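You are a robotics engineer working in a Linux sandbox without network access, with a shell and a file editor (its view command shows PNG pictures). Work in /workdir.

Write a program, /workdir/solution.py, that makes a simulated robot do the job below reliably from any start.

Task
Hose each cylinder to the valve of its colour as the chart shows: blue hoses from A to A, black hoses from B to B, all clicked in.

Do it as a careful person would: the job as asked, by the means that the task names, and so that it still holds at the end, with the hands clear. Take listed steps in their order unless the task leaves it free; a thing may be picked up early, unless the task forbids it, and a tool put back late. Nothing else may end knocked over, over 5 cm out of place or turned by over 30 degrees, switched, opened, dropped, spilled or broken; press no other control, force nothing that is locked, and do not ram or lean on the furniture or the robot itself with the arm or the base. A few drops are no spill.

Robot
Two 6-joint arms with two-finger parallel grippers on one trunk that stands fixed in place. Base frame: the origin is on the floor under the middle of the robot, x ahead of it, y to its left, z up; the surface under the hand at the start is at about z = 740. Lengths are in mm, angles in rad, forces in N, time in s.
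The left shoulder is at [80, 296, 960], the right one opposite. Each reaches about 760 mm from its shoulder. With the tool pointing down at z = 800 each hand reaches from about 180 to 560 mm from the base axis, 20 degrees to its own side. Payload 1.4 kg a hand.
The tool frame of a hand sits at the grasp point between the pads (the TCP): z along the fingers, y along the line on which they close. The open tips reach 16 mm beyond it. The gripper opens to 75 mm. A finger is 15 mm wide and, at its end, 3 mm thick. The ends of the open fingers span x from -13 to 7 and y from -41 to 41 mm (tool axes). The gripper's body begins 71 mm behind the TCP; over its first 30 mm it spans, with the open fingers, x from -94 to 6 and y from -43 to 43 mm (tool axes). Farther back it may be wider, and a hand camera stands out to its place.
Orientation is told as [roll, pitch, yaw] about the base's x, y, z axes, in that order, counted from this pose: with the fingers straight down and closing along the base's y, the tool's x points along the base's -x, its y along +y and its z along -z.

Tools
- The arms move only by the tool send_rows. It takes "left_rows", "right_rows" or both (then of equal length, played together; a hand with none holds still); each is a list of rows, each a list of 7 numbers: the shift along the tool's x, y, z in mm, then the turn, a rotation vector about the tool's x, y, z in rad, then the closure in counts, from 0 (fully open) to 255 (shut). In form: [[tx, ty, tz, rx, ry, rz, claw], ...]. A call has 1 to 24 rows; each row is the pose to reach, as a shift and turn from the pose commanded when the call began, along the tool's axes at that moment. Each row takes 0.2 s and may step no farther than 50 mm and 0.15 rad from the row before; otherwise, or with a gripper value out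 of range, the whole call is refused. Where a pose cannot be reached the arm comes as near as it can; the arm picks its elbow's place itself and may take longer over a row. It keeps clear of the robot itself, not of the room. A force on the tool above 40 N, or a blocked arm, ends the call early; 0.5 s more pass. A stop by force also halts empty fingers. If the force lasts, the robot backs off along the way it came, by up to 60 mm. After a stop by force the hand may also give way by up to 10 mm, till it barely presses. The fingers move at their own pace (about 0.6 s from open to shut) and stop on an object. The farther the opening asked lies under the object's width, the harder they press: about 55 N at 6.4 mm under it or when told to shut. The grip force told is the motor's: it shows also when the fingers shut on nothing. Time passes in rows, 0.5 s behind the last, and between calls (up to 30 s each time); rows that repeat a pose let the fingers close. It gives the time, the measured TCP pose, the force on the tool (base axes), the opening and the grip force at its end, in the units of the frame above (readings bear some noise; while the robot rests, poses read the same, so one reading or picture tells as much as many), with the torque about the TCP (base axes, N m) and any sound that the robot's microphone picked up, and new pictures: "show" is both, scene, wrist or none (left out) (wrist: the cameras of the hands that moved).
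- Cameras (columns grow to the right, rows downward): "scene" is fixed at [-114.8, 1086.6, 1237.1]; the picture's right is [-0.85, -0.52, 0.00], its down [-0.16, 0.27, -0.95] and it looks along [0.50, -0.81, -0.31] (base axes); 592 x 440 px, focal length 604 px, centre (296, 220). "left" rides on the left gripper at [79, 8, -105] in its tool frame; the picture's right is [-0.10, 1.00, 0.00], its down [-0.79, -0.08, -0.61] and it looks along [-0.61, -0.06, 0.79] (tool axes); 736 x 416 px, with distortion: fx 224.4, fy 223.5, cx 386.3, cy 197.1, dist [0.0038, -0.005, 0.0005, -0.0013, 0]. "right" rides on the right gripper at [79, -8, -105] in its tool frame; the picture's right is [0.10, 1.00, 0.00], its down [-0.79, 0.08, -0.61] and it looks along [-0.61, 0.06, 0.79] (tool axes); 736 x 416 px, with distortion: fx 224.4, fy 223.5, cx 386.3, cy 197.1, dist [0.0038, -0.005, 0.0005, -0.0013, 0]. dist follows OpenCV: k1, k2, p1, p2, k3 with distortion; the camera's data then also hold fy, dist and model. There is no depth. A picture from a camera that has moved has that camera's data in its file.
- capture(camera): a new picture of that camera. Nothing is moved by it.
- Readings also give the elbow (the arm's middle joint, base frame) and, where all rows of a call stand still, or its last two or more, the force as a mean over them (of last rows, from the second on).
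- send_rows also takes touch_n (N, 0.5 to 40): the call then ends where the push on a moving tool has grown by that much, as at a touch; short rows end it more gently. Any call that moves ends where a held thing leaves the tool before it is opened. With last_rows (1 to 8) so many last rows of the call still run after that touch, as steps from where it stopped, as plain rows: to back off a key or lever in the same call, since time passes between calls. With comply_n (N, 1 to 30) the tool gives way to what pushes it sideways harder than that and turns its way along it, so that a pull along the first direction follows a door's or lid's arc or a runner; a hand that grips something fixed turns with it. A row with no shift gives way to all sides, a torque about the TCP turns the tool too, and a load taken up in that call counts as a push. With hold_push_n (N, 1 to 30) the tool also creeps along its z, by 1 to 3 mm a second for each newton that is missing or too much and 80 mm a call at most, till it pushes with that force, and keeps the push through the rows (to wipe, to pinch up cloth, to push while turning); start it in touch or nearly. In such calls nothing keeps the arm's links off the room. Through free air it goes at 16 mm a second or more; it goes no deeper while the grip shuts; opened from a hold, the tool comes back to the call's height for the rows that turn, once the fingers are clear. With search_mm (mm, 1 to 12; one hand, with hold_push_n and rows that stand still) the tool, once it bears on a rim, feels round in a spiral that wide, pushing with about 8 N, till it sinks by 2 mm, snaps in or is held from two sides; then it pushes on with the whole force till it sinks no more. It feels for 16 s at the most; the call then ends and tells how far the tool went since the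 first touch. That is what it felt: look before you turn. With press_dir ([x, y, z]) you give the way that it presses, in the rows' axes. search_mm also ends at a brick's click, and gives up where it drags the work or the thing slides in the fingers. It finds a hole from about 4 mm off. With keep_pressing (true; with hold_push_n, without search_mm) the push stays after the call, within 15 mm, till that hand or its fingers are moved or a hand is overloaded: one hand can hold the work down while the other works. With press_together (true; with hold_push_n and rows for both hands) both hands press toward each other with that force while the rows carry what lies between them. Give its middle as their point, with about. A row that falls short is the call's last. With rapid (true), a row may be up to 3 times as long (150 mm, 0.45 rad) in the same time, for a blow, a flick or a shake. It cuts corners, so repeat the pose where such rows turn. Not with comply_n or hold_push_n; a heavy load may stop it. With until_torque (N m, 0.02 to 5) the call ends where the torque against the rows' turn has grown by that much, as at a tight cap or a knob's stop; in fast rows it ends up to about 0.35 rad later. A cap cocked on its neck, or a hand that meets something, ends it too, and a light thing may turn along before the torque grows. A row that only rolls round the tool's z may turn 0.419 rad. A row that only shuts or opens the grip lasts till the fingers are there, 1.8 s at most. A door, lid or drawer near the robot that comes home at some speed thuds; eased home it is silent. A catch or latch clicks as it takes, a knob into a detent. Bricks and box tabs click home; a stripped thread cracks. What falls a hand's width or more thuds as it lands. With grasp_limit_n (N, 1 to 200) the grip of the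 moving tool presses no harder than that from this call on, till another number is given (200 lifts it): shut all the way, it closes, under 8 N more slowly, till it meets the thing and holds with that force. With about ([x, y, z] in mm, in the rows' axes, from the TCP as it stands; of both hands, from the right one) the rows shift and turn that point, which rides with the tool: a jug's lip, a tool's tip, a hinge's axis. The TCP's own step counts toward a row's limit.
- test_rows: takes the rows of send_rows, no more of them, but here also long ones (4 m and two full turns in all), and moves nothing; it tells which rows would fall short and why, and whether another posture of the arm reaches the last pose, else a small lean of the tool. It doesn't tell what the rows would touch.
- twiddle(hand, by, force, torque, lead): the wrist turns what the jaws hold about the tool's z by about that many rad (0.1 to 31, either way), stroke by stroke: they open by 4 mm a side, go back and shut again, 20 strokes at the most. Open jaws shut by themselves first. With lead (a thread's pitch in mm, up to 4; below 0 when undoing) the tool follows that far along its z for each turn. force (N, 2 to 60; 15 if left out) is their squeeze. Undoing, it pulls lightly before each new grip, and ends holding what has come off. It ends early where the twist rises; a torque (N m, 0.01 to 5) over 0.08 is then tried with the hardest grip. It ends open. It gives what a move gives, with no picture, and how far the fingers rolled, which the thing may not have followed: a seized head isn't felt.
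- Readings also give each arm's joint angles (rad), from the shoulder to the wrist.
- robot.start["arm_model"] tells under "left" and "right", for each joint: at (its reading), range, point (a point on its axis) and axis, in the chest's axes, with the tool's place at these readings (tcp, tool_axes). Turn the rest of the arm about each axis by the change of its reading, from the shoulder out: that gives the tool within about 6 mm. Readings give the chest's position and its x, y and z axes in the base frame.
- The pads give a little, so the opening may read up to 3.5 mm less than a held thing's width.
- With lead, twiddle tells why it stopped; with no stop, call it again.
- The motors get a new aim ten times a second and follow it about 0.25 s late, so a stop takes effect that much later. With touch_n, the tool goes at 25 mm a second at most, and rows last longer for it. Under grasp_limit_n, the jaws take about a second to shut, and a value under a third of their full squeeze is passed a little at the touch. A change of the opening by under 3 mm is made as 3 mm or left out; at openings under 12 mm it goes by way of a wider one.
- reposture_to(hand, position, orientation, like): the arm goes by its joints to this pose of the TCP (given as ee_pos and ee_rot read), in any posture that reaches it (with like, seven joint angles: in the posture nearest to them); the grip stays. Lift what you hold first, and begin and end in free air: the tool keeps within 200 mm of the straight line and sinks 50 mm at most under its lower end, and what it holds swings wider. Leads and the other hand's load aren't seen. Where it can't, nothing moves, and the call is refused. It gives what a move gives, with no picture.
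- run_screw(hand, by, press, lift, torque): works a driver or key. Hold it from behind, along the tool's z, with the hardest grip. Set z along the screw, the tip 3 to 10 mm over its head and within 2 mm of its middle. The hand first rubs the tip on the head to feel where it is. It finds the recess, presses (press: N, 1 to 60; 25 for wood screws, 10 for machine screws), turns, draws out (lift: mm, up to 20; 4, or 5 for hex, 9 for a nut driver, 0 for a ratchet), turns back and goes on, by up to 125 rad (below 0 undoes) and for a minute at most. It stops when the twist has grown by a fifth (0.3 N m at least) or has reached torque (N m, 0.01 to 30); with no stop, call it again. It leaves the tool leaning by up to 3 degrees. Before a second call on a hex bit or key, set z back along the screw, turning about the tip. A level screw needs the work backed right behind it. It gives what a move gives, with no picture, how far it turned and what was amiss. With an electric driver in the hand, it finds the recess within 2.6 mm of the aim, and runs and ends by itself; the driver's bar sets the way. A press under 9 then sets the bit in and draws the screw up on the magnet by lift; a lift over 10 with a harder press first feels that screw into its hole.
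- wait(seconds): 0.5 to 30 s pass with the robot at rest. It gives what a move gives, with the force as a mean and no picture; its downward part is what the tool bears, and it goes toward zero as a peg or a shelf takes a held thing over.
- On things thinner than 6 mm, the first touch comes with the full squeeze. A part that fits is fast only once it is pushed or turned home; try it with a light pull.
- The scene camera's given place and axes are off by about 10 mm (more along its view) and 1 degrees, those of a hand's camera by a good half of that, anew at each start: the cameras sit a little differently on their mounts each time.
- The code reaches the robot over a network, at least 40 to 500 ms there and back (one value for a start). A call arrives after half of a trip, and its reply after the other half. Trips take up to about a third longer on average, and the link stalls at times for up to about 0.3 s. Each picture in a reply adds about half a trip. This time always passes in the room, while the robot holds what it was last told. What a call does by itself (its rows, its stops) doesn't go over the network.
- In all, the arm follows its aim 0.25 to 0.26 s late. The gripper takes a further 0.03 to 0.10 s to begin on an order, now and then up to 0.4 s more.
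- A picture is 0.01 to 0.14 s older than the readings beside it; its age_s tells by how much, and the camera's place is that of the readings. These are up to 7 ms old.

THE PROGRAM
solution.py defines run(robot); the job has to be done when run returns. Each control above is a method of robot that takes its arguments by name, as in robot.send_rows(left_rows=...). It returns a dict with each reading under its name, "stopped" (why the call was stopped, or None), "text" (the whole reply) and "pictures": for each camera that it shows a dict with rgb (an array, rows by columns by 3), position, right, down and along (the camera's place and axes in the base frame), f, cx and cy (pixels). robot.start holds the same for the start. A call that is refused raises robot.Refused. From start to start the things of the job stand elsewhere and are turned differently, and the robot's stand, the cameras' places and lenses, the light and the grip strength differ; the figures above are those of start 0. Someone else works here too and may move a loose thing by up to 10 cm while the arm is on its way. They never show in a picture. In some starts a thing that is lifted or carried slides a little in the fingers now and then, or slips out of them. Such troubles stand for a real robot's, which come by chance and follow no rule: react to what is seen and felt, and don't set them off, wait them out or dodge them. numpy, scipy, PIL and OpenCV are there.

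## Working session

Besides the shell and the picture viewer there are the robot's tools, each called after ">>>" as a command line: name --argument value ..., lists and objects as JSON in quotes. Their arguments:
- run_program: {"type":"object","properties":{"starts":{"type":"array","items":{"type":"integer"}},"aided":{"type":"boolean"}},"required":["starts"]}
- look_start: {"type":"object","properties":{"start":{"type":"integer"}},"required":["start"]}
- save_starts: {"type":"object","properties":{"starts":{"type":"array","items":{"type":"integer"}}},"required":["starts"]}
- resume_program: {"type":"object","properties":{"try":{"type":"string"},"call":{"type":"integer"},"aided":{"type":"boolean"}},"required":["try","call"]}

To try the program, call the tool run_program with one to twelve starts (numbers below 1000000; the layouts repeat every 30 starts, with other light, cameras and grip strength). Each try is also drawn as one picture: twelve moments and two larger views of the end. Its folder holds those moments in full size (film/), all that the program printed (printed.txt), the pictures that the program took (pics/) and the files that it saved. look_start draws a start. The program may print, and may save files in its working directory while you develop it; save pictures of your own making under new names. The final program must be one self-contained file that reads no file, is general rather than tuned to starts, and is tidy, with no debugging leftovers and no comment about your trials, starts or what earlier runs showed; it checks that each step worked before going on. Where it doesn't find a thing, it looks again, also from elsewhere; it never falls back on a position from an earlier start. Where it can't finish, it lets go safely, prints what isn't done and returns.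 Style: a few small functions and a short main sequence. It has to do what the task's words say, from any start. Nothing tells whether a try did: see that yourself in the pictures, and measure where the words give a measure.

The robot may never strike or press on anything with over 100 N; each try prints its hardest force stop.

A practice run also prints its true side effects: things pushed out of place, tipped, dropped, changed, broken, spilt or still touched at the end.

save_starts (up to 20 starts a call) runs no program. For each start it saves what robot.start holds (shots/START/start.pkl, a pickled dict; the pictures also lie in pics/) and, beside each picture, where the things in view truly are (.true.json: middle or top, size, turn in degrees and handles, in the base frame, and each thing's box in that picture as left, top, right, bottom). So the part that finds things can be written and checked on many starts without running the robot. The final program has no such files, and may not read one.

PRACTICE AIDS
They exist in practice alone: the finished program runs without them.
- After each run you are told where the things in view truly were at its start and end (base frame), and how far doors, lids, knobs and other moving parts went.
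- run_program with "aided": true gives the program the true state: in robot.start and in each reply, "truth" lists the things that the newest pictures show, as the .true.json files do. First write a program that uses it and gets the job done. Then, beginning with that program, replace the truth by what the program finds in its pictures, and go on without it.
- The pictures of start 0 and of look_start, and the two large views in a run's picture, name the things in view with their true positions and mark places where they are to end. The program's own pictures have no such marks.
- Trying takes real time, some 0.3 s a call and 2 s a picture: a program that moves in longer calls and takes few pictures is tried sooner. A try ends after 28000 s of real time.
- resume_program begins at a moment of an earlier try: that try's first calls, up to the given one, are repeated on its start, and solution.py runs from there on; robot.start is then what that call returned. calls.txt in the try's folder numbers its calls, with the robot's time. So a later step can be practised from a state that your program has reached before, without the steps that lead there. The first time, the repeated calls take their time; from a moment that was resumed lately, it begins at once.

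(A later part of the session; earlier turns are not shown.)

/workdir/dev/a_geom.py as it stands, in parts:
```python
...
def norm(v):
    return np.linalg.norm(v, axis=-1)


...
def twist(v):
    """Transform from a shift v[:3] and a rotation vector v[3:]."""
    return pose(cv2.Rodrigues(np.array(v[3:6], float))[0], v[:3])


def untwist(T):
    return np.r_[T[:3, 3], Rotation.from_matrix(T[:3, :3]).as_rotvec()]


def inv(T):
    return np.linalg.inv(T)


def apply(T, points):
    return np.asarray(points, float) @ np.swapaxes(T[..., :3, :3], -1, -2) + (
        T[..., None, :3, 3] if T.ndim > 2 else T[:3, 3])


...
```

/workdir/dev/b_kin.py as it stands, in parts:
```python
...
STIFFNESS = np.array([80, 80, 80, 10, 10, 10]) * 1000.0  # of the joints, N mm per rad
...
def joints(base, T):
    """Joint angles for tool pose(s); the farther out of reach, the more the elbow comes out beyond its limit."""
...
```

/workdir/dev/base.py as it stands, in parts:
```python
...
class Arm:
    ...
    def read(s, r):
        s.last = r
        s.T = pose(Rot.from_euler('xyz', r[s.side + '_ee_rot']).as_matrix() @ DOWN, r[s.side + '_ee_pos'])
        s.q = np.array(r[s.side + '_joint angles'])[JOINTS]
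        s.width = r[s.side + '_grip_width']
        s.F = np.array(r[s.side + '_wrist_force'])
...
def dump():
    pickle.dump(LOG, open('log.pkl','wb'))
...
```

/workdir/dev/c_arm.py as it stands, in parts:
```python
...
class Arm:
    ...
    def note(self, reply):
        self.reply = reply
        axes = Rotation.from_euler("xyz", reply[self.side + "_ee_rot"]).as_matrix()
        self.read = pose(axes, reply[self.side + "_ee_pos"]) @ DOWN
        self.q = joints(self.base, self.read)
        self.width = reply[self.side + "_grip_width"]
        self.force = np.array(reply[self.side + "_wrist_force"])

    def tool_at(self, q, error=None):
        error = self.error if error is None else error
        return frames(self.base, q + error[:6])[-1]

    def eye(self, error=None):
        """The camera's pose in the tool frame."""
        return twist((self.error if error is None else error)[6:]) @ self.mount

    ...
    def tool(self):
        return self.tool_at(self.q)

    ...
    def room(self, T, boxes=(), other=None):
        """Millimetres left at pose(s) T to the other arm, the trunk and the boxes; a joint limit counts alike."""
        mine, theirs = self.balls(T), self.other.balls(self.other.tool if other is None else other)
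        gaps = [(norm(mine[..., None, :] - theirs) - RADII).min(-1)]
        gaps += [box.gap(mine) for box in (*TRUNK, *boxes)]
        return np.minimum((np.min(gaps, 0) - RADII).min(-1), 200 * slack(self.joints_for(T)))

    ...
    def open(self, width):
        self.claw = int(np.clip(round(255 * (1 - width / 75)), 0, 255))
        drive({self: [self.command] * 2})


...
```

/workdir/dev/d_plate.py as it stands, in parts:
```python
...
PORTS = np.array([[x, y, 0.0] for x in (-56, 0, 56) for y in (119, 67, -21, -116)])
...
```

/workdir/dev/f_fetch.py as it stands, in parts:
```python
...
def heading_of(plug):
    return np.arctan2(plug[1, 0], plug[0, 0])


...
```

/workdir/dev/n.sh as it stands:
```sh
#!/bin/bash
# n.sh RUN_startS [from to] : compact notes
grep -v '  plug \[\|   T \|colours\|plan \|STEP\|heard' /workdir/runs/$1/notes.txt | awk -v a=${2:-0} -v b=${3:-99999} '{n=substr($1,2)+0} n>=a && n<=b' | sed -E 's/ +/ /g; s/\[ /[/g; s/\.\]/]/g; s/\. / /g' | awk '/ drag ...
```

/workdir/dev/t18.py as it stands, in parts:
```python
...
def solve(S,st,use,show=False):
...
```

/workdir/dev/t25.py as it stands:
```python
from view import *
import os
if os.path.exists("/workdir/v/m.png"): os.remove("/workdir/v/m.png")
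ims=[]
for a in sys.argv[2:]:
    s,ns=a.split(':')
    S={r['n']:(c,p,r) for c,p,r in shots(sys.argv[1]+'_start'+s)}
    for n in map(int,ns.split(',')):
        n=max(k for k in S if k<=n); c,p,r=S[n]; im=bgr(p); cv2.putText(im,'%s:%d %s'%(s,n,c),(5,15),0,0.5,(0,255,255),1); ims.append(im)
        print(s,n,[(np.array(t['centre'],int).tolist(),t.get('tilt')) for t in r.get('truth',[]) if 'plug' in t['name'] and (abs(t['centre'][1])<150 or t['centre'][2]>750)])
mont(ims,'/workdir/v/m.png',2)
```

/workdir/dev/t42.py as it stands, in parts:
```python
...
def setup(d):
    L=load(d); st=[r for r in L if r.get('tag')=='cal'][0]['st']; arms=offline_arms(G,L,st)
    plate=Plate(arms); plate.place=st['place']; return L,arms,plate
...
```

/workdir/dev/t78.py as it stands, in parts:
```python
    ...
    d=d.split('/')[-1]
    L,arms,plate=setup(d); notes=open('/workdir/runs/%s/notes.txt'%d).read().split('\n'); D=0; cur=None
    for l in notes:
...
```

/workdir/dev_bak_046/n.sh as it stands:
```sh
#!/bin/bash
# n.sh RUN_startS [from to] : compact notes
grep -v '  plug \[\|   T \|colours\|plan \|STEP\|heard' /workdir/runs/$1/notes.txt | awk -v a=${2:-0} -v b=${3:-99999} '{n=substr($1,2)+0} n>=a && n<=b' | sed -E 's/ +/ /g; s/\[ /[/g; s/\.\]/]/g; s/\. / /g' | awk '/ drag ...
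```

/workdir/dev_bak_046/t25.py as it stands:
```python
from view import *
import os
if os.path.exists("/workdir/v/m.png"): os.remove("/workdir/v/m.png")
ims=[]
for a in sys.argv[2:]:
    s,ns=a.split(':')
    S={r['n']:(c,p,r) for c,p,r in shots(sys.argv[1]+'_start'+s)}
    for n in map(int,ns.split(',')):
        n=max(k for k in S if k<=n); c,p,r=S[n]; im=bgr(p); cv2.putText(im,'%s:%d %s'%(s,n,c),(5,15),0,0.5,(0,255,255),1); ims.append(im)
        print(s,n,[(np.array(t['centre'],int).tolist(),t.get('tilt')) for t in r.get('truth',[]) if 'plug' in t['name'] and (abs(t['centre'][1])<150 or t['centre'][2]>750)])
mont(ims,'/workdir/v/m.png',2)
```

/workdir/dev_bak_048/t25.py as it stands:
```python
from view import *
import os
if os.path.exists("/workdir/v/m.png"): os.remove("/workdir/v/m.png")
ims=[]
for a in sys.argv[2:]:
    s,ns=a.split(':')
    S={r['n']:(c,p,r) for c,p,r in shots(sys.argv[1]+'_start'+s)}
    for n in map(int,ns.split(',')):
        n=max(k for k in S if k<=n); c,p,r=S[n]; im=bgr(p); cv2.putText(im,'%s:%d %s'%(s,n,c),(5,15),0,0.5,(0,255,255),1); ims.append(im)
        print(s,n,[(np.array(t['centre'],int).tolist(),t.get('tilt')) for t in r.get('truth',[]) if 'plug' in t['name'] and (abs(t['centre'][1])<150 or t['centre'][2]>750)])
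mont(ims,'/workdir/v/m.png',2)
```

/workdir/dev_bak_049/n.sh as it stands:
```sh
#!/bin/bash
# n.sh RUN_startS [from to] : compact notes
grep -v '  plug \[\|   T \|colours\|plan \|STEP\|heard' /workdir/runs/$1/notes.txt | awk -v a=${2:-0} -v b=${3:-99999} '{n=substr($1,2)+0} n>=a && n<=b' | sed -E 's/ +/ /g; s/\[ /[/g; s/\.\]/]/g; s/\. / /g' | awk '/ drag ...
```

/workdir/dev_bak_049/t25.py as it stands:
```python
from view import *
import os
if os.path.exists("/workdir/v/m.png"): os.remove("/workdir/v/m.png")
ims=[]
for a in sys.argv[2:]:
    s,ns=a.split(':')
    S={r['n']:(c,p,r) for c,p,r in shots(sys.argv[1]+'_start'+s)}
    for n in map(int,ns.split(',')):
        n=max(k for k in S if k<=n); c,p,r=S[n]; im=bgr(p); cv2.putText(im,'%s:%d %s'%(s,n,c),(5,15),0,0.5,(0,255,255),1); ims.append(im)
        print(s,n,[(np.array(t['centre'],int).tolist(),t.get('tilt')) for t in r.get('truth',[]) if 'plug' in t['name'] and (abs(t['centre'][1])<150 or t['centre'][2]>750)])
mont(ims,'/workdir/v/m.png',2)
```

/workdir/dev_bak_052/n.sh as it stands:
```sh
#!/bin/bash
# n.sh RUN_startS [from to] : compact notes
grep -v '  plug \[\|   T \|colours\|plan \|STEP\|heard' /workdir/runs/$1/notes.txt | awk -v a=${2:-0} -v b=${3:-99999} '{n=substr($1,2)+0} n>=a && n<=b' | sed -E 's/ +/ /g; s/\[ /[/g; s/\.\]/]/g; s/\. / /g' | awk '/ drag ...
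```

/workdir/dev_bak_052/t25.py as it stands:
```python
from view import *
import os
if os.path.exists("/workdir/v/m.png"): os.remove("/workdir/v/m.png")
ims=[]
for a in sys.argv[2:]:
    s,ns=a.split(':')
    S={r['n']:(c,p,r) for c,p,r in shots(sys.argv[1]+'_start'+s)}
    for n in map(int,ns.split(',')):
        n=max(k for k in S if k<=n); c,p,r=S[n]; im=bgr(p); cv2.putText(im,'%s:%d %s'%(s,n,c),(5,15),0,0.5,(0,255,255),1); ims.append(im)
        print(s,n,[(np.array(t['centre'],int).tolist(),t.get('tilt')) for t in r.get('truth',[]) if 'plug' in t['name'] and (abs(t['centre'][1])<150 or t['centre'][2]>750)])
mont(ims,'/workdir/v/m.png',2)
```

```bash
cd /workdir/dev; python3 ev.py 052; cat ev.py | head -50
```

```text
102 1320s 
   (0,10)@43 D ok (9,7)@182 D P T l- l+ r+ L* R* =OK 
   (8,6)@336 D ok (1,11)@469 D2 ok (5,3)@621 P T l+ r-3 r+ L* R* =OK 
   (4,2)@797 D P T r+ l+ R* L. L* =OK <empty>
105 1240s 
   (9,7)@44 ok (8,6)@147 ok (5,3)@254 D ok (0,10)@378 D ok (1,11)@517 D P T l+ r+ L. L* R* =OK 
   (4,2)@655 D2 ok <empty>
109 1165s 
   (9,7)@45 ok (8,6)@150 ok (5,3)@260 !gone@268 ok (0,10)@375 ok (1,11)@495 D P T l+ r+ L. L* R* =OK 
   (4,2)@636 D P T r+ l+ R. R* L* =OK <empty>
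113 1746s 
   (9,7)@43 P T l+ r+ L.4 l+ L.4 l+ L.4 Hl2 w11/0 Hl2 w22/0 Hl2 w45/0 Hl2 w68/0 Hl2 w68/50 Hl2 w68/-50 !CAUGHT@224 T l- l+ r+ L.4 l+ L.4 l+2 L.4 Hl2 w11/0 Hl2 w25/0 Hl2 w50/0 Hl2 w73/0 Hl2 w73/50 Hl2 w73/-50 !CAUGHT@413 !STOP@417 !STOP@418 !STOP@420 T !take@445 P !stand@480 !stand@493 T l- l+ r-4 Hl !port@668 !STOP@687 !reach@703 !reach@717 D P T !take@786 T l- l+ r-4 Hr2 w11/0 Hr2 w23/0 Hr2 w47/0 Hr2 w70/0 Hr2 w70/50 Hr2 w70/-50 !CAUGHT@1051 !stand@1067 !reach@1081 T !take@1106 D !pinch@1149
68 1565s 
   (9,7)@38 D2 ok (8,6)@184 D2 ok (5,3)@345 D ok (4,2)@483 D ok (0,10)@615 ok (1,11)@727 P T l- l+ r+ L.4 l+ L.4 l-4 !port@970 T l+ r+ L.3 L* R* =OK <empty>
71 1741s 
   (9,7)@40 P !slip@73 !STOP@74 D P T !take@143 T l+ r+ L* R. R* =OK 
   (8,6)@251 ok (5,3)@365 D P T l+ r+ L.4 l+ L* R. R* =OK 
   (0,10)@529 D ok (1,11)@665 D2 P T l- l+2 r- r+ L.2 l+ L.2 l+2 L.2 !port@1033 T l+ r+ L.4 l+ L.4 l+ L.4 !port@1217 T !take@1240
74 1704s 
   (9,7)@43 P T l+ r+ L. L* R* =OK 
   (8,6)@160 ok (5,3)@273 D P T l+ r-4 !port@443 !stand@456 T r-4 !port@568 T r-4 !port@725 T r+2 l+ R.4 r+ R.4 r+ R.4 !port@921 !stand@933 !stand@946 T !take@968 P T l+ r-2 r+ L* R* =OK 
   (4,2)@1138 D P T r+ l+ R. R* L. L* =OK 
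   (0,10)@1288 D P
81 1888s 
   (0,10)@42 ok (9,7)@155 D ok (8,6)@283 !gone@295 D ok (1,11)@432 D2 P !stand@507 T !take@532 T !take@557 D2 P T !take@648 T !take@671 !stand@684 D2 ok (5,3)@895 !none@967
92 1623s 
   (9,7)@41 P T l+ r+ L. L* R* =OK 
   (8,6)@150 ok (5,3)@259 D2 P T l+ r+ L. L* R* =OK 
   (4,2)@419 ok (0,10)@532 D2 P T r+ l+ l-3 !port@751 !stand@764 !stand@778 !stand@792 !none@872 !none@942 =FAIL 
   (1,11)@942 D P T l+ r+ L. L* R* =OK <empty 0>
95 1327s 
   (9,7)@43 D2 P !reach@111 T l- l+ r+ L* R* =OK 
   (8,6)@223 ok (5,3)@339 ok (0,10)@448 D P T r+ l+ R. R* L* =OK 
   (1,11)@584 D2 ok (4,2)@746 D ok <empty>
96 1200s 
   (9,7)@43 ok (8,6)@155 ok (5,3)@263 ok (0,10)@386 D P T r+ l+ R. R* L* =OK 
   (1,11)@528 D ok (4,2)@671 P T r+ l+ R.2 R* L* =OK <empty>
99 1148s 
   (9,7)@46 D ok (8,6)@170 ok (5,3)@288 ok (0,10)@394 ok (1,11)@512 D P T l+ r+ L. L* R* =OK 
   (4,2)@651 ok <empty>
# ev.py RUN [starts] : compact event codes
import glob,re,sys
M={'missed the lying':'!pick','not where it had':'!gone','not seen standing':'!stand','missed the free':'!take','did not go into':'!port','found within reach':'!none','missed the hose':'!pinch','caught in a hose':'!CAUGHT','slipped out':'!slip','was stopped':'!STOP','no room':'!room','free plug is out':'!reach','refused':'!REFUSED'}
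for d in sorted(glob.glob('/workdir/runs/%s_*'%sys.argv[1])):
    if len(sys.argv)>2 and d.split('start')[1] not in sys.argv[2:]: continue
    o=[]; hose=None
    for l in open(d+'/notes.txt'):
        m=re.match(r'\[(\d+) (\d+)s\] (.*)',l)
        if not m:
            if 'Error' in l and 'Timeout' not in l: o.append(l.strip()[:80])
            continue
        n,t,b=m.groups(); w=b.split()
        if w[0]=='STEP':
            h=re.search(r'\(.*?\)',b).group().replace(' ','')
            if h!=hose: o.append('\n   %s@%s'%(h,n)); hose=h
        elif w[0]=='pick': o.append('P')
        elif w[0]=='pinch': o.append('D')
        elif w[0]=='take': o.append('T')
        elif w[0]=='drag': o.append(w[1][0]+('+' if float(w[-1])>2.3 else '-'))
        elif w[0]=='pulse': o.append(w[1][0].upper()+('*' if w[-1]=='True' else '.'))
        elif w[0]=='held': o.append('H'+w[1][0])
        elif w[0]=='withdraw': o.append('w'+w[2])
        elif w[0]=='MISHAP': o.append(next((v for k,v in M.items() if k in b),b[7:30])+'@'+n)
        elif w[0]=='DONE': o.append('=OK' if w[-1]=='True' else '=FAIL')
        elif w[0]=='NOTE': o.append('<'+' '.join(w[1:])+'>')
        elif w[0]=='>>':
            if 'pop' in b: o.append('POP@'+n)
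            if 'thud' in b: o.append('thud')
    r=[]
    for x in o:
        if r and r[-1][0]==x: r[-1][1]+=1
        else: r.append([x,1])
    print(d.split('start')[1],t+'s',' '.join(x+(str(c) if c>1 else '') for x,c in r).replace('P T l+ r+ L* R* =OK','ok').replace('P T r+ l+ R* L* =OK','ok').replace('ok \n  ','ok'))
```

```bash
cd /workdir/dev; W=230 ./n.sh 052_start113 40 200 | grep -v "  plug\|   T" | head -42
```

```text
[43 76s] chart [222 110 -38] 0.0 97.63
[43 76s] plate [484.839 -72.57 778.134 0 ] 0.98 19
[59 104s] pick right [341 -332 747] clutter 0 0 miss [-0.5 0.4 -3.3] 13.6 [-1 0.3 0.4]
[72 140s] standing [(0.89, [294.0, -1.0, 741.0]), (0.78, [282.0, -34.0, 741.0])]
[72 140s] lifted 1.13
[78 149s] take left [292 -4.7 740.8] axis [0.155 0.189 -0.97 ] miss [0.11 0.79 0.09 -0 -0 0 ] 13.5
[82 154s] top q0.67[-1.3 0.9] q0.55[0.5 -3 ]
[88 162s] >> stopped in row 6 (left hand): the force on the tool passed its limit at 40 N (the readings are from after the stop); the commanded pose is now the measured one
[90 165s] >> stopped in row 8 (left hand): the force on the tool passed its limit at 40 N (the readings are from after the stop); the commanded pose is now the measured one
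[91 167s] >> stopped in row 8 (left hand): the force on the tool passed its limit at 40 N (the readings are from after the stop); the commanded pose is now the measured one
[92 167s] land left [7.7 -6.1 1.9] [8.3 -8.6 4 ] [11.9 -3.7 6.8] [0 0.13 -0.2 0.14 0 0 ] q0.60[-1.3 0.7] 13.5 7 
[93 169s] >> stopped in row 7 (left hand): the force on the tool passed its limit at 40 N (the readings are from after the stop); the commanded pose is now the measured one
[95 172s] >> stopped in row 8 (left hand): the force on the tool passed its limit at 40 N (the readings are from after the stop); the commanded pose is now the measured one
[98 173s] drag left 59 hole -4.0 [5.8 -4.2 3.2] ..1.. 3.0:[-6.2 -9.8 -8.7]? 3.0:[-13.1 5.2 -7.2]? side 0.0 upright 6.9
[103 179s] land right [12.4 -2.4 8.3] [0 0 0 0 0 0] q0.70[0.5 -2.5] 13.6 4 
[112 188s] drag right 56 hole 0.6 [9.6 -0.1 -1.1] ..2.. 3.5:[1.6 0.5 -1.3] 4.0:[1.5 0.5 -1.4] side -0.3 upright 5.4
[113 190s] pulse left 1.1 25 [-13.1 5.7 -7.4] [-16.2 -4.4 -13.2] sunk 13.1 False
[115 195s] pulse left -2.0 26 [-15.1 -6.1 -14 ] [-14.4 -7.1 -14.8] sunk 14.6 False
[117 200s] pulse left -5.2 27 [-14.1 -7.1 -14.5] [-14.3 -6.6 -14 ] sunk 13.9 False
[119 204s] pulse left -8.3 28 [-13.7 -6.7 -14.8] [-14 -7 -14.2] sunk 14.1 False
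[124 216s] >> stopped in row 7 (left hand): the force on the tool passed its limit at 40 N (the readings are from after the stop); the commanded pose is now the measured one
[126 218s] >> stopped in row 7 (left hand): the force on the tool passed its limit at 40 N (the readings are from after the stop); the commanded pose is now the measured one
[128 220s] >> stopped in row 7 (left hand): the force on the tool passed its limit at 40 N (the readings are from after the stop); the commanded pose is now the measured one
[130 223s] >> stopped in row 8 (left hand): the force on the tool passed its limit at 40 N (the readings are from after the stop); the commanded pose is now the measured one
[131 224s] >> stopped in row 5 (left hand): the force on the tool passed its limit at 40 N (the readings are from after the stop); the commanded pose is now the measured one
[132 224s] land left [3.3 1.2 16 ] [6.7 -3.4 10.8] [9 -3.8 12 ] [5.2 -11.8 0.1] [-0.03 0.2 -0.2 0.2 0.06 0.02] q0.49[-2 0.9] 12.0 6 
[135 228s] >> stopped in row 3 (left hand): the force on the tool passed its limit at 40 N (the readings are from after the stop); the commanded pose is now the measured one
[137 230s] >> stopped in row 6 (left hand): the force on the tool passed its limit at 40 N (the readings are from after the stop); the commanded pose is now the measured one
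[139 232s] >> stopped in row 6 (left hand): the force on the tool passed its limit at 40 N (the readings are from after the stop); the commanded pose is now the measured one
[141 235s] >> stopped in row 7 (left hand): the force on the tool passed its limit at 40 N (the readings are from after the stop); the commanded pose is now the measured one
[143 237s] >> stopped in row 5 (left hand): the force on the tool passed its limit at 40 N (the readings are from after the stop); the commanded pose is now the measured one
[145 239s] >> stopped in row 6 (left hand): the force on the tool passed its limit at 40 N (the readings are from after the stop); the commanded pose is now the measured one
[148 242s] drag left 59 hole 3.3 [10.7 -10.1 -2.2] ..6..? 3.0:[-1 0.8 -8.6]? 3.0:[-6.2 -4.2 -15.8]? side 0.0 upright 11.9
[149 244s] >> stopped in row 8 (left hand): the arm was blocked (hand on something outside); the commanded pose is now the measured one
[149 244s] pulse left -0.6 25 [-6.2 -4.2 -15.8] [-12 -49.1 -40.9] sunk 36.9 False
[150 248s] >> stopped in row 13 (left hand): the arm was blocked (hand on something outside); the commanded pose is now the measured one
[151 249s] >> stopped in row 7 (left hand): the arm was blocked (hand on something outside); the commanded pose is now the measured one
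[151 249s] pulse left -3.7 26 [4.2 -21.5 -12.2] [6.9 -25.1 -9.6] sunk 5.7 False
[153 254s] >> stopped in row 4 (left hand): the arm was blocked (hand on something outside); the commanded pose is now the measured one
[153 254s] pulse left 2.6 27 [5.7 -25.3 -20.4] [9.9 -23.4 -7.1] sunk 3.2 False
[155 257s] >> stopped in row 4 (left hand): the arm was blocked (hand on something outside); the commanded pose is now the measured one
[155 257s] pulse left -6.9 28 [12.3 -24.7 -21.5] [16.4 -24.9 -8.6] sunk 4.7 False
```

```bash
cd /workdir/dev; grep -h "plan " ../runs/052_start113/notes.txt ../runs/049_start113/notes.txt; python3 - <<'EOF'
from t42 import *
np.set_printoptions(precision=2)
for d,ns in (('052_start113',range(82,93)),('049_start113',range(78,100))):
  L,arms,plate=setup(d)
  cmd={}
  for r in L:
    if r.get('call') not in('start','send_rows','wait'): continue
    for a in arms:
        a.note(r)
        if r['call']=='start': cmd[a.side]=a.read
        rows=r['kw'].get(a.side+'_rows')
        if rows: want=cmd[a.side]@twist(rows[-1][:6])
        if r.get('stopped') or (rows and 'out of reach' in r['text']): cmd[a.side]=a.read
        elif rows: cmd[a.side]=want
        if r['n'] in ns and rows and a.side=='left': print(r['n'],a.read[:3,3].round(),a.q,joints(a.base,want)-a.q,a.force,r['stopped'] is not None)
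EOF
```

```text
[43 76s] plan 9,7 0@-90/0@90 | 8,6 11@-65/294@55[-30,30] | 5,3 112@-80[-30,-30]/0@90 | 0,10 0@-90/305@80[0,-32] | 1,11 223@-35[-30,-30]/1@80 | 4,2 86@-55[-30,30]/318@35[-30,30] |
[43 77s] plan (9, 7) [[0, -90, 38], [0, 90, 38]] (8, 6) [[4, -55, 38], [52, 65, 38]] (5, 3) [[34, -85, 38], [0, 90, 38]] (0, 10) [[0, -90, 38], [49, 80, 38]] (1, 11) [[50, -40, 38], [0, 75, 38]] (4, 2) [[19, -55, 38], [60, 55, 38]]
83 [549. -24. 826.] [-0.48  1.17 -1.11 -0.45 -0.57 -1.  ] [-0.    0.01 -0.04  0.02  0.01 -0.01] [-5.2  2.6 -1. ] False
84 [550. -32. 819.] [-0.5   1.19 -1.14 -0.47 -0.56 -0.99] [ 0.    0.01 -0.03  0.01 -0.   -0.  ] [ 0.4 -0.4  0.3] False
86 [555. -36. 822.] [-0.5   1.29 -1.33 -0.35 -0.57 -1.  ] [ 0.   -0.   -0.01 -0.01  0.    0.  ] [-5.1  2.1  0.2] False
88 [559. -38. 825.] [-0.48  1.28 -1.31 -0.39 -0.62 -1.01] [-0.01  0.03 -0.02  0.05  0.05  0.01] [ 5.6 -2.   0.7] True
90 [555. -33. 816.] [-0.48  1.28 -1.29 -0.38 -0.61 -1.01] [-0.01  0.07 -0.07  0.06  0.05  0.02] [ 6.  -3.  -0.9] True
91 [560. -34. 823.] [-0.48  1.28 -1.31 -0.38 -0.6  -1.01] [-0.01  0.11 -0.06  0.09  0.06  0.02] [ 6.4 -3.3 -2. ] True
78 [550.  -9. 867.] [-0.37  0.94 -0.68 -0.85 -0.91 -0.96] [ 0.    0.01 -0.01 -0.   -0.01 -0.  ] [-4.1  0.  -0.7] False
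79 [549. -25. 825.] [-0.49  1.19 -1.16 -0.42 -0.57 -1.  ] [-0.01 -0.   -0.02 -0.01  0.01  0.  ] [-0.6 -0.7 -1.6] False
80 [552. -34. 828.] [-0.5   1.21 -1.19 -0.43 -0.57 -0.99] [-0.    0.    0.   -0.01  0.    0.  ] [-0.3  0.6 -0.5] False
82 [556. -36. 823.] [-0.5   1.24 -1.25 -0.42 -0.57 -0.99] [-0.    0.01 -0.02  0.01  0.01  0.  ] [-3.7  0.6  0.3] False
83 [555. -36. 819.] [-0.5   1.24 -1.23 -0.43 -0.56 -0.98] [-0.    0.05 -0.02  0.03  0.02 -0.  ] [ 5.7 -2.1  6.2] False
85 [558. -31. 819.] [-0.49  1.24 -1.24 -0.42 -0.55 -1.  ] [ 0.02  0.03  0.01  0.03  0.06 -0.01] [-4.2 -0.5  3.7] False
87 [558. -29. 818.] [-0.49  1.23 -1.21 -0.43 -0.55 -1.  ] [ 0.03  0.04 -0.01  0.04  0.08 -0.01] [ 0.5 -3.2  4.8] False
89 [561. -22. 818.] [-0.48  1.23 -1.21 -0.43 -0.55 -1.01] [ 0.02  0.04 -0.    0.04  0.08 -0.01] [-2.4 -2.3  2.6] False
91 [558. -18. 817.] [-0.47  1.23 -1.2  -0.41 -0.56 -1.01] [0.01 0.04 0.03 0.1  0.05 0.01] [ 2.7 -3.4  4.8] False
93 [559. -16. 818.] [-0.47  1.21 -1.17 -0.43 -0.55 -1.02] [ 0.03  0.02  0.04  0.04  0.08 -0.01] [ 1.5 -5.3  3.5] False
95 [557. -15. 816.] [-0.47  1.19 -1.13 -0.46 -0.56 -1.03] [ 0.03  0.04  0.01  0.07  0.09 -0.  ] [-7.7 -1.8  4.1] False
97 [554.  -4. 810.] [-0.37  1.05 -0.67 -0.93 -0.9  -0.99] [ 0.    0.05  0.02  0.07  0.09 -0.  ] [ 0.7 -1.2  6.8] False
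```

```bash
cd /workdir/dev; grep -h "plan \|plate " ../runs/052_start71/notes.txt; W=200 ./n.sh 052_start71 715 1130 | grep -v "  plug\|   T" | head -60
```

```text
[40 74s] plan 9,7 0@-90/0@90 | 8,6 11@-65/294@55[-30,30] | 5,3 112@-80[-30,-30]/0@90 | 0,10 0@-90/305@80[0,-32] | 1,11 959@-70[-30,-30]/1@80 | 4,2 86@-55[-30,30]/432@65[-30,30] |
[40 74s] plate [387.138 -12.693 778.245   0.03 ] 1.14 16
[716 1075s] pinch right [275 -137 756] [-0.8 -0.3 3.5] 4.5 [-0.9 0.7 3.3] to [319 -410 766]
[737 1117s] pinch right [353 -448 756] [1.8 -1.6 -0 ] 5.0 [0 0.7 2.5] to [333 -522 766]
[756 1152s] pick right [202 -369 747] clutter 0 0 miss [-0.6 -0 -2.6] 13.7 [-1 0 0.3]
[759 1163s] TIGHT travel right 16.54 20.98
[770 1188s] standing [(0.88, [214.0, -12.0, 741.0]), (0.75, [222.0, 24.0, 741.0]), (0.66, [192.0, -30.0, 741.0])]
[770 1188s] lifted 7.74
[778 1199s] take left [211 -2.2 741.2] axis [0.119 0.184 -0.976] miss [-1.95 1.27 1.51 -0 -0 0 ] 13.1
[782 1205s] top q0.48[-2.8 -0.9] q0.49[-1.7 -2.2]
[790 1215s] land left [6.1 -1.4 3.1] [9.1 1.8 4.2] [0 -0.01 0 -0.01 -0 0 ] q0.35[-2.5 0.2] 13.0 2 
[815 1236s] drag left 59 hole -4.0 [10.4 0.8 1.1] ..10.. 5.5:[-8.1 0.6 0.2] 5.5:[-8.2 0.7 0.2] side 0.2 upright 2.3
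[822 1246s] land left [9.3 -1.9 5.1] [0 -0.01 0 -0.01 -0 0 ] q0.32[-2.5 0 ] 12.8 2 
[845 1266s] drag left 59 hole -4.0 [10.8 -0.2 1 ] ..9.. 4.5:[-6.6 -0.3 0.6] 5.0:[-6.7 -0.3 0.6] side 0.7 upright 2.5
[852 1276s] land left [9.4 1.4 4.3] [0 -0.01 0 -0.01 -0 0 ] q0.47[-2.8 -0.4] 12.1 2 
[873 1294s] drag left 59 hole -4.0 [10.9 2.5 1.1] ..8.. 5.0:[-6.4 -0.1 0.7] 5.5:[-6.4 -0.1 0.7] side 0.3 upright 3.0
[878 1298s] land right [11.6 -0.9 8.4] [0 0 0 0 0 0] q0.51[-1.5 -2.2] 13.5 1 
[888 1306s] drag right 56 hole 2.7 [8.8 3.6 -2 ] ..3.. 3.0:[-2 0 -0.8] 3.5:[-4.7 -0.4 -0.9] side -0.0 upright 0.6
[895 1315s] land right [9.8 1.1 3.9] [0 0 0 0 0 0] q0.47[-1.7 -2.2] 13.5 1 
[906 1325s] drag right 56 hole 2.7 [9.7 2.9 -2 ] ..3.. 3.5:[3 0.7 -0.9] 4.0:[2.7 0.6 -0.8] side -0.5 upright 3.9
[907 1328s] pulse left 1.1 25 [-4.5 3.2 -0.7] [-2.8 4 -0.9] sunk 3.2 False
[909 1332s] pulse left -2.0 25 [-0.1 6.3 -0.5] [0 5.9 -0.9] sunk 3.2 False
[916 1342s] land left [10.8 2.2 6.8] [0 -0.01 0 -0.01 -0 0 ] q0.49[-2.8 -0.4] 11.9 2 
[939 1362s] drag left 59 hole -4.0 [11.2 1.7 1 ] ..9.. 4.0:[-6.2 -0.3 0.6] 4.5:[-6.2 -0.3 0.7] side 0.1 upright 2.8
[940 1364s] pulse left -0.6 24 [-4.3 3.2 -0.4] [-1.1 2.8 -1 ] sunk 3.3 False
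[942 1368s] pulse left -3.7 22 [2.5 6.1 0.4] [3.1 7.1 -0.2] sunk 2.6 False
[949 1379s] land left [9.7 0.5 4.8] [0 -0.01 0 -0.01 -0 0 ] q0.49[-2.8 -0.6] 11.9 2 
[972 1399s] drag left 59 hole -4.0 [10.4 1.4 0.9] ..9.. 5.0:[-6.1 -0.3 0.4] 5.5:[-6.1 -0.3 0.5] side -0.2 upright 2.4
[979 1409s] land left [8.7 -0.2 5.7] [0 -0.01 0 -0.01 -0 0 ] q0.50[-2.8 -0.6] 11.9 2 
[998 1426s] drag left 59 hole -4.0 [10.6 0.6 1 ] ..7.. 4.0:[-6 -0.5 0.6] 4.5:[-6 -0.3 0.6] side 0.0 upright 3.1
[999 1428s] pulse left -0.6 22 [-4.6 -1 -1.1] [-4.4 -1.3 -1.9] sunk 3.9 False
[1001 1432s] pulse left -3.7 22 [-2.1 2.2 -0.7] [-1.9 3.5 -0.9] sunk 2.9 False
[1033 1464s] MISHAP a plug did not go into its port
[1036 1472s] TIGHT travel right 15.93 20.98
[1047 1497s] standing [(0.89, [212.0, 2.0, 741.0]), (0.66, [207.0, -20.0, 741.0])]
[1047 1497s] lifted 7.08
[1053 1507s] take left [211.3 9.4 741.4] axis [0.131 0.172 -0.976] miss [-0.98 3.28 0.37 -0.01 -0.01 0.01] 12.1
[1057 1512s] top q0.53[-1 -0.4] q0.33[-1.7 -2.2]
[1063 1520s] land left [8.9 -0.2 4.8] [0 0 0 0 0 0] q0.47[-1 -0.5] 12.1 2 
[1090 1543s] drag left 59 hole -4.0 [9.2 -0.4 1.3] ..11.. 6.0:[-8.6 -0.6 0.8] 6.5:[-8.7 -1 0.8] side 0.8 upright 3.9
[1095 1547s] land right [11.7 -0.8 9.4] [0 0 0 0 0 0] q0.40[-1.8 -2 ] 13.3 1 
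[1104 1556s] drag right 56 hole 2.5 [6.9 2.2 -1.9] ..2.. 3.5:[3.4 0.6 -1.8] 4.0:[3.3 0.7 -1.7] side -0.5 upright 4.1
[1105 1559s] pulse left 1.1 22 [-5.4 -1.2 -0.3] [-5 -1.4 -2 ] sunk 5.4 False
[1107 1562s] pulse left -2.0 22 [-4.8 -1.6 -1.7] [-4.3 -2.2 -2.7] sunk 6.1 False
[1109 1567s] pulse left -5.2 22 [-0.6 1.6 -0.7] [0.8 3.3 -1.1] sunk 4.6 False
[1111 1571s] pulse left -8.3 22 [4.8 6.2 1.1] [5.7 7.2 0.2] sunk 3.4 False
[1120 1584s] land left [6.5 -1.5 2.8] [11 -0.9 5.5] [-0 -0.01 -0 -0.01 -0 -0 ] q0.43[-1 -0.5] 11.9 2 
```

```bash
cd /workdir/dev; cat t51.py | head -30; python3 t51.py 052 71:792,814,908,944,1089 2>&1 | tail
```

```text
# zoomed seat looks with the model plug drawn: RUN start:n,n
from view import *
exec(open('a_geom.py').read())
ims=[]
for a in sys.argv[2:]:
    s,ns=a.split(':'); L=load(sys.argv[1]+'_start'+s)
    H={r['n']:r for r in L if r.get('tag')=='hover'}; R={r['n']:r for r in L if r.get('pictures')}
    for n in map(int,ns.split(',')):
        n=max(k for k in H if k<=n); h=H[n]; r=R[n]; v=View(r['pictures'][h['side']],h['T']); P=h['plug']
        c=v.project(apply(P,[[-14,0,0]]))[0]; k=4; im=crop(v.rgb,c,80,100,k)
        f=lambda X:tuple(np.round((v.project(np.array([X]))[0]-c+[40,50])*k).astype(int).tolist())
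        for u in (0,-10,-30,-38): cv2.circle(im,f(apply(P,[[u,0,0]])[0]),2,(0,0,255),-1)
        cv2.circle(im,f(h['frame'][:3,3]),2,(0,255,0),-1)
        cc=apply(P,[[-19,0,0]])[0]; t=min((t for t in r['truth'] if 'plug' in t['name']),key=lambda t:np.linalg.norm(t['centre']-cc))
        cv2.putText(im,'%s:%d %s m%.0f t%d'%(s,n,h['side'][0],np.degrees(np.arccos(-P[2,0])),t['tilt']),(3,14),0,0.5,(0,255,255),1)
        print(s,n,(inv(h['frame'])@P)[:3,3].round(1),t['centre'],t['tilt'],t['yaw'],cc.round(1))
        ims.append(im)
mont(ims,'/workdir/v/m.png',5)
71 792 [9.9 0.6 1.1] [345.0, 94.0, 788.0] 5 -178.0 [333.4  36.1 797.3]
71 814 [-8.2  0.7  0.2] [345.0, 96.0, 788.0] 4 -176.0 [324.9  53.5 795.3]
71 905 [ 2.7  0.6 -0.8] [400.0, -139.0, 788.0] 3 -178.0 [ 446.1 -120.3  790.7]
71 938 [-6.2 -0.3  0.7] [345.0, 95.0, 788.0] 5 -156.0 [326.6  51.8 796.2]
71 1089 [-8.7 -1.   0.8] [345.0, 95.0, 788.0] 5 -143.0 [324.   55.3 795.3]
```

View /workdir/v/m.png

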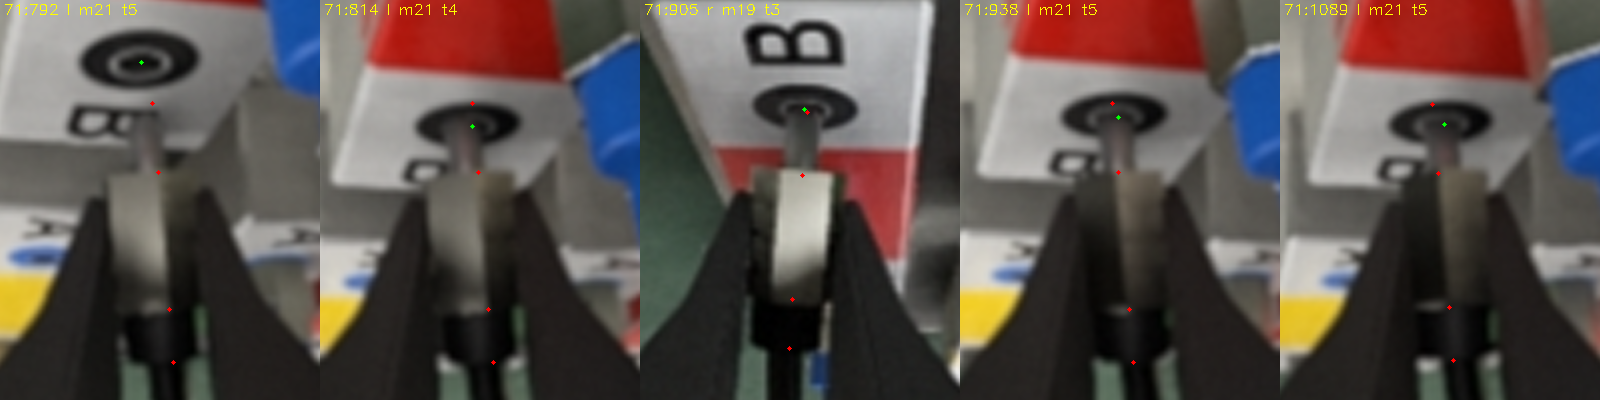

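```bash
cd /workdir/dev; cat > t79.py <<'EOF'
# joint lag and contact wrench per call: RUN_startS side from to
from t42 import *
np.set_printoptions(precision=1)
d,side,a0,b0=sys.argv[1],sys.argv[2],int(sys.argv[3]),int(sys.argv[4])
L,arms,plate=setup(d); cmd={}; grip=None
for r in L:
    if r.get('tag')=='hover' and r['side'][0]==side:
        a=arms[side=='r']; grip=inv(a.tool)@r['plug']; frame=r['frame']
    if r.get('call') not in('start','send_rows','wait'): continue
    for a in arms:
        a.note(r)
        if r['call']=='start': cmd[a.side]=a.read
        rows=r['kw'].get(a.side+'_rows')
        if rows: want=cmd[a.side]@twist(rows[-1][:6])
        if r.get('stopped') or (rows and 'out of reach' in r['text']): cmd[a.side]=a.read
        elif rows: cmd[a.side]=want
        if a0<=r['n']<=b0 and rows and a.side[0]==side and grip is not None:
            tau=(joints(a.base,want)-a.q)*STIFFNESS
            P=a.tool@grip; J=np.array([untwist(inv(P)@a.tool_at(a.q+1e-4*e)@grip)/1e-4 for e in np.eye(6)])
            W=np.linalg.solve(J,tau); R=(inv(frame)@P)[:3,:3]; ax=R[:,0]
            print(r['n'],len(rows),'tip',(inv(frame)@P)[:3,3],'tilt',np.degrees(-ax[:2]),'F',R@W[:3],'M',(R@W[3:]).round(),'w',a.width,'room %.0f'%a.room(a.tool),'STOP' if r['stopped'] else '','snap' if 'snap' in r['text'] else '')
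EOF
python3 t79.py 052_start71 l 811 817; python3 t79.py 052_start71 l 1087 1112; echo; python3 t79.py 052_start71 l 160 180 | tail -5
```

```text
811 2 tip [-7.9 -0.3  0.1] tilt [21.3  0.2] F [-9.5 -0.8 -0.5] M [  229. -1007.     8.] w 13.0 room 98  
813 2 tip [-8.3 -0.1  0.5] tilt [20.7 -0.3] F [-11.7  -0.9  -0.1] M [   79. -1406.   -62.] w 13.0 room 98  
815 19 tip [-4.6  6.7  0.4] tilt [ 0.9 -2.4] F [-4.9  0.8 -3.3] M [-412. -489. -187.] w 13.0 room 48  
816 4 tip [ 5.2  6.  11.6] tilt [-1.4 -1.5] F [-4.2  3.6  6.5] M [-649.  763. -601.] w 13.0 room 51  
817 8 tip [ 6.4  5.5 16.2] tilt [5.3 0. ] F [-3.5  0.   6.5] M [ -26.  270. -153.] w 13.0 room 68  
1088 2 tip [-9.  -0.5  0.6] tilt [20.4 -0.5] F [-9.8  4.3 -0.1] M [-479. -445. -246.] w 12.1 room 98  
1090 19 tip [-5.5 -1.3 -0.5] tilt [ 1.1 -0.7] F [-4.8  0.7 -5.4] M [-173. -755.   73.] w 12.1 room 47  
1105 7 tip [-5.  -1.4 -2. ] tilt [ 1.7 -0.8] F [ -2.5   2.  -10.2] M [ -363. -1372.   -16.] w 11.9 room 48  
1106 6 tip [-4.8 -1.6 -1.7] tilt [-1.6 -0.6] F [ -0.3   1.7 -14.1] M [ -271. -1849.   135.] w 11.9 room 43  
1107 7 tip [-4.3 -2.2 -2.7] tilt [-1.7 -1.1] F [ -0.5   3.9 -12. ] M [ -695. -1315.  -286.] w 11.9 room 42  
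1108 6 tip [-0.6  1.6 -0.7] tilt [-5.5 -2. ] F [-2.3  3.6 -8.9] M [-712. -877. -468.] w 11.9 room 31  
1109 9 tip [ 0.8  3.3 -1.1] tilt [-4.9 -1.3] F [ -1.2   3.2 -12.8] M [ -570. -1743.  -240.] w 11.9 room 36  
1110 6 tip [4.8 6.2 1.1] tilt [-8.8 -1.8] F [-2.1  2.9 -7.6] M [-604. -532. -363.] w 11.9 room 27  
1111 9 tip [5.7 7.2 0.2] tilt [-8.  -1.4] F [ -0.2   3.2 -12.7] M [ -615. -1650.  -216.] w 11.9 room 31  
1112 4 tip [11.   6.6  9. ] tilt [-8.9 -0.6] F [-1.5  2.9  1.6] M [-423.  207. -407.] w 11.9 room 36  

172 4 tip [ 8.  -0.5 -0.4] tilt [20.8  0.2] F [ 2.2  3.1 -1.2] M [-764.  507. -310.] w 13.5 room 103  
173 3 tip [ 7.8 -1.1 -1.6] tilt [21.1  0.4] F [ 1.4  2.3 -3.9] M [-568.  325. -256.] w 13.5 room 103  
175 3 tip [ 3.3  0.6 -1.5] tilt [21.4 -0.1] F [-3.5 -1.3 -4.4] M [ 417. -395.  224.] w 13.5 room 106  
177 2 tip [ 3.6  0.3 -1. ] tilt [21.1 -0.1] F [-3.3  0.9 -4.4] M [ -52. -114.   -7.] w 13.5 room 109  
179 2 tip [ 0.9 -0.5 -1. ] tilt [20.8  0.4] F [-3.2 -1.2 -4.4] M [ 380. -106.  222.] w 13.5 room 113  
```

```bash
cd /workdir/dev; python3 t25.py 052 71:782,814,905,1089 >/dev/null; ls ../runs/052_start71/film ../runs/052_start71/pics | head -30
```

```text
../runs/052_start71/film:
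00_0s.png
01_53s.png
02_108s.png
03_177s.png
04_274s.png
05_426s.png
06_584s.png
07_761s.png
08_942s.png
09_1169s.png
10_1438s.png
11_1745s.png

../runs/052_start71/pics:
000_left.json
000_left.png
000_right.json
000_right.png
000_scene.json
000_scene.png
005_left.json
005_left.png
008_left.json
008_left.png
010_left.json
010_left.png
013_left.json
013_left.png
015_left.json
```

View /workdir/v/m.png

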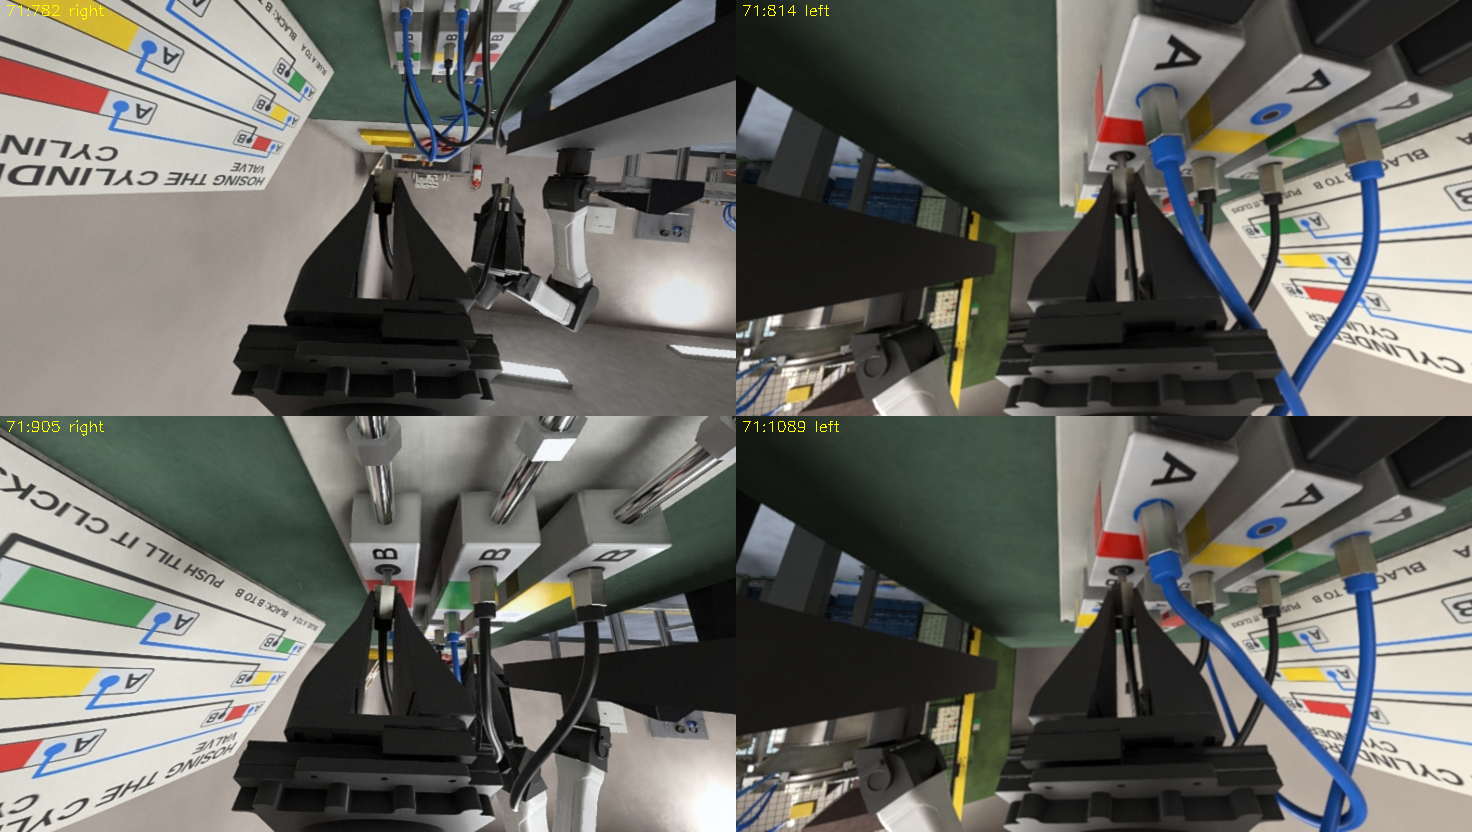

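```bash
cd /workdir/dev; cat > t80.py <<'EOF'
# all pulses: port, clicked, centre of pressure, camera place
from t42 import *
import re
np.set_printoptions(precision=0)
rows=[]
for d in sorted(sum([glob.glob('/workdir/runs/%s_*'%r) for r in sys.argv[1].split(',')],[])):
    d=d.split('/')[-1]; L,arms,plate=setup(d); cmd={}; H={}; doubt={}
    notes=open('/workdir/runs/%s/notes.txt'%d).read()
    P={int(m[1]):(m[2],m[3]=='True') for m in re.finditer(r'\[(\d+) \d+s\] pulse (\w+) .* (\w+)\n',notes)}
    RC={int(m[1]):m[2] for m in re.finditer(r'\[(\d+) \d+s\]   recall (\w+)',notes)}
    first=True; k={}
    for r in L:
        if r.get('tag')=='top': k={'left':0,'right':0}
        if r.get('tag')=='hover': a=arms[r['side']=='right']; H[a.side]=(inv(a.tool)@r['plug'],r['frame'])
        if r.get('call') not in('start','send_rows','wait'): continue
        for a in arms:
            a.note(r)
            if r['call']=='start': cmd[a.side]=a.read
            rows_=r['kw'].get(a.side+'_rows')
            if rows_: want=cmd[a.side]@twist(rows_[-1][:6])
            if r.get('stopped') or (rows_ and 'out of reach' in r['text']): cmd[a.side]=a.read; doubt[a.side]=1
            elif rows_: cmd[a.side]=want
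            if RC.get(r['n'])==a.side: cmd[a.side]=a.read; doubt[a.side]=0
            if r['n'] in P and P[r['n']][0]==a.side:
                grip,frame=H[a.side]; tau=(joints(a.base,want)-a.q)*STIFFNESS
                Q=a.tool@grip; J=np.array([untwist(inv(Q)@a.tool_at(a.q+1e-4*e)@grip)/1e-4 for e in np.eye(6)])
                W=np.linalg.solve(J,tau); R=(inv(frame)@Q)[:3,:3]; F,M=R@W[:3],R@W[3:]
                port=norm(apply(plate.T,PORTS)-frame[:3,3]).argmin(); yaw=np.degrees(heading_of(inv(plate.T)@frame))
                cam=(inv(plate.T)@a.tool@a.eye())[:3,3]+apply(plate.T,PORTS[port])*0-(apply(inv(plate.T),frame[:3,3])-PORTS[port])
                rows.append((d[2:].replace('_start',':'),r['n'],port,round(yaw),k[a.side],P[r['n']][1],doubt.get(a.side,0),F,M,cam)); k[a.side]+=1
pickle.dump(rows,open('/workdir/v/pulses.pkl','wb'))
for port in range(12):
    for ok in (True,False):
        R=[r for r in rows if r[2]==port and r[5]==ok and not r[6] and r[4]==0]
        if R: print(port,ok,len(R),'My',np.percentile([r[8][1] for r in R],[0,25,50,75,100]),'cam',np.median([r[9] for r in R],0))
for r in rows:
    if not r[5] and r[4]==0 and not r[6]: print(*r[:4],*r[7:])
EOF
python3 t80.py 049,052
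```

```text
Traceback (most recent call last):
  File "/workdir/dev/t80.py", line 30, in <module>
    rows.append((d[2:].replace('_start',':'),r['n'],port,round(yaw),k[a.side],P[r['n']][1],doubt.get(a.side,0),F,M,cam)); k[a.side]+=1
                                                                    ~^^^^^^^^
KeyError: 'right'
```

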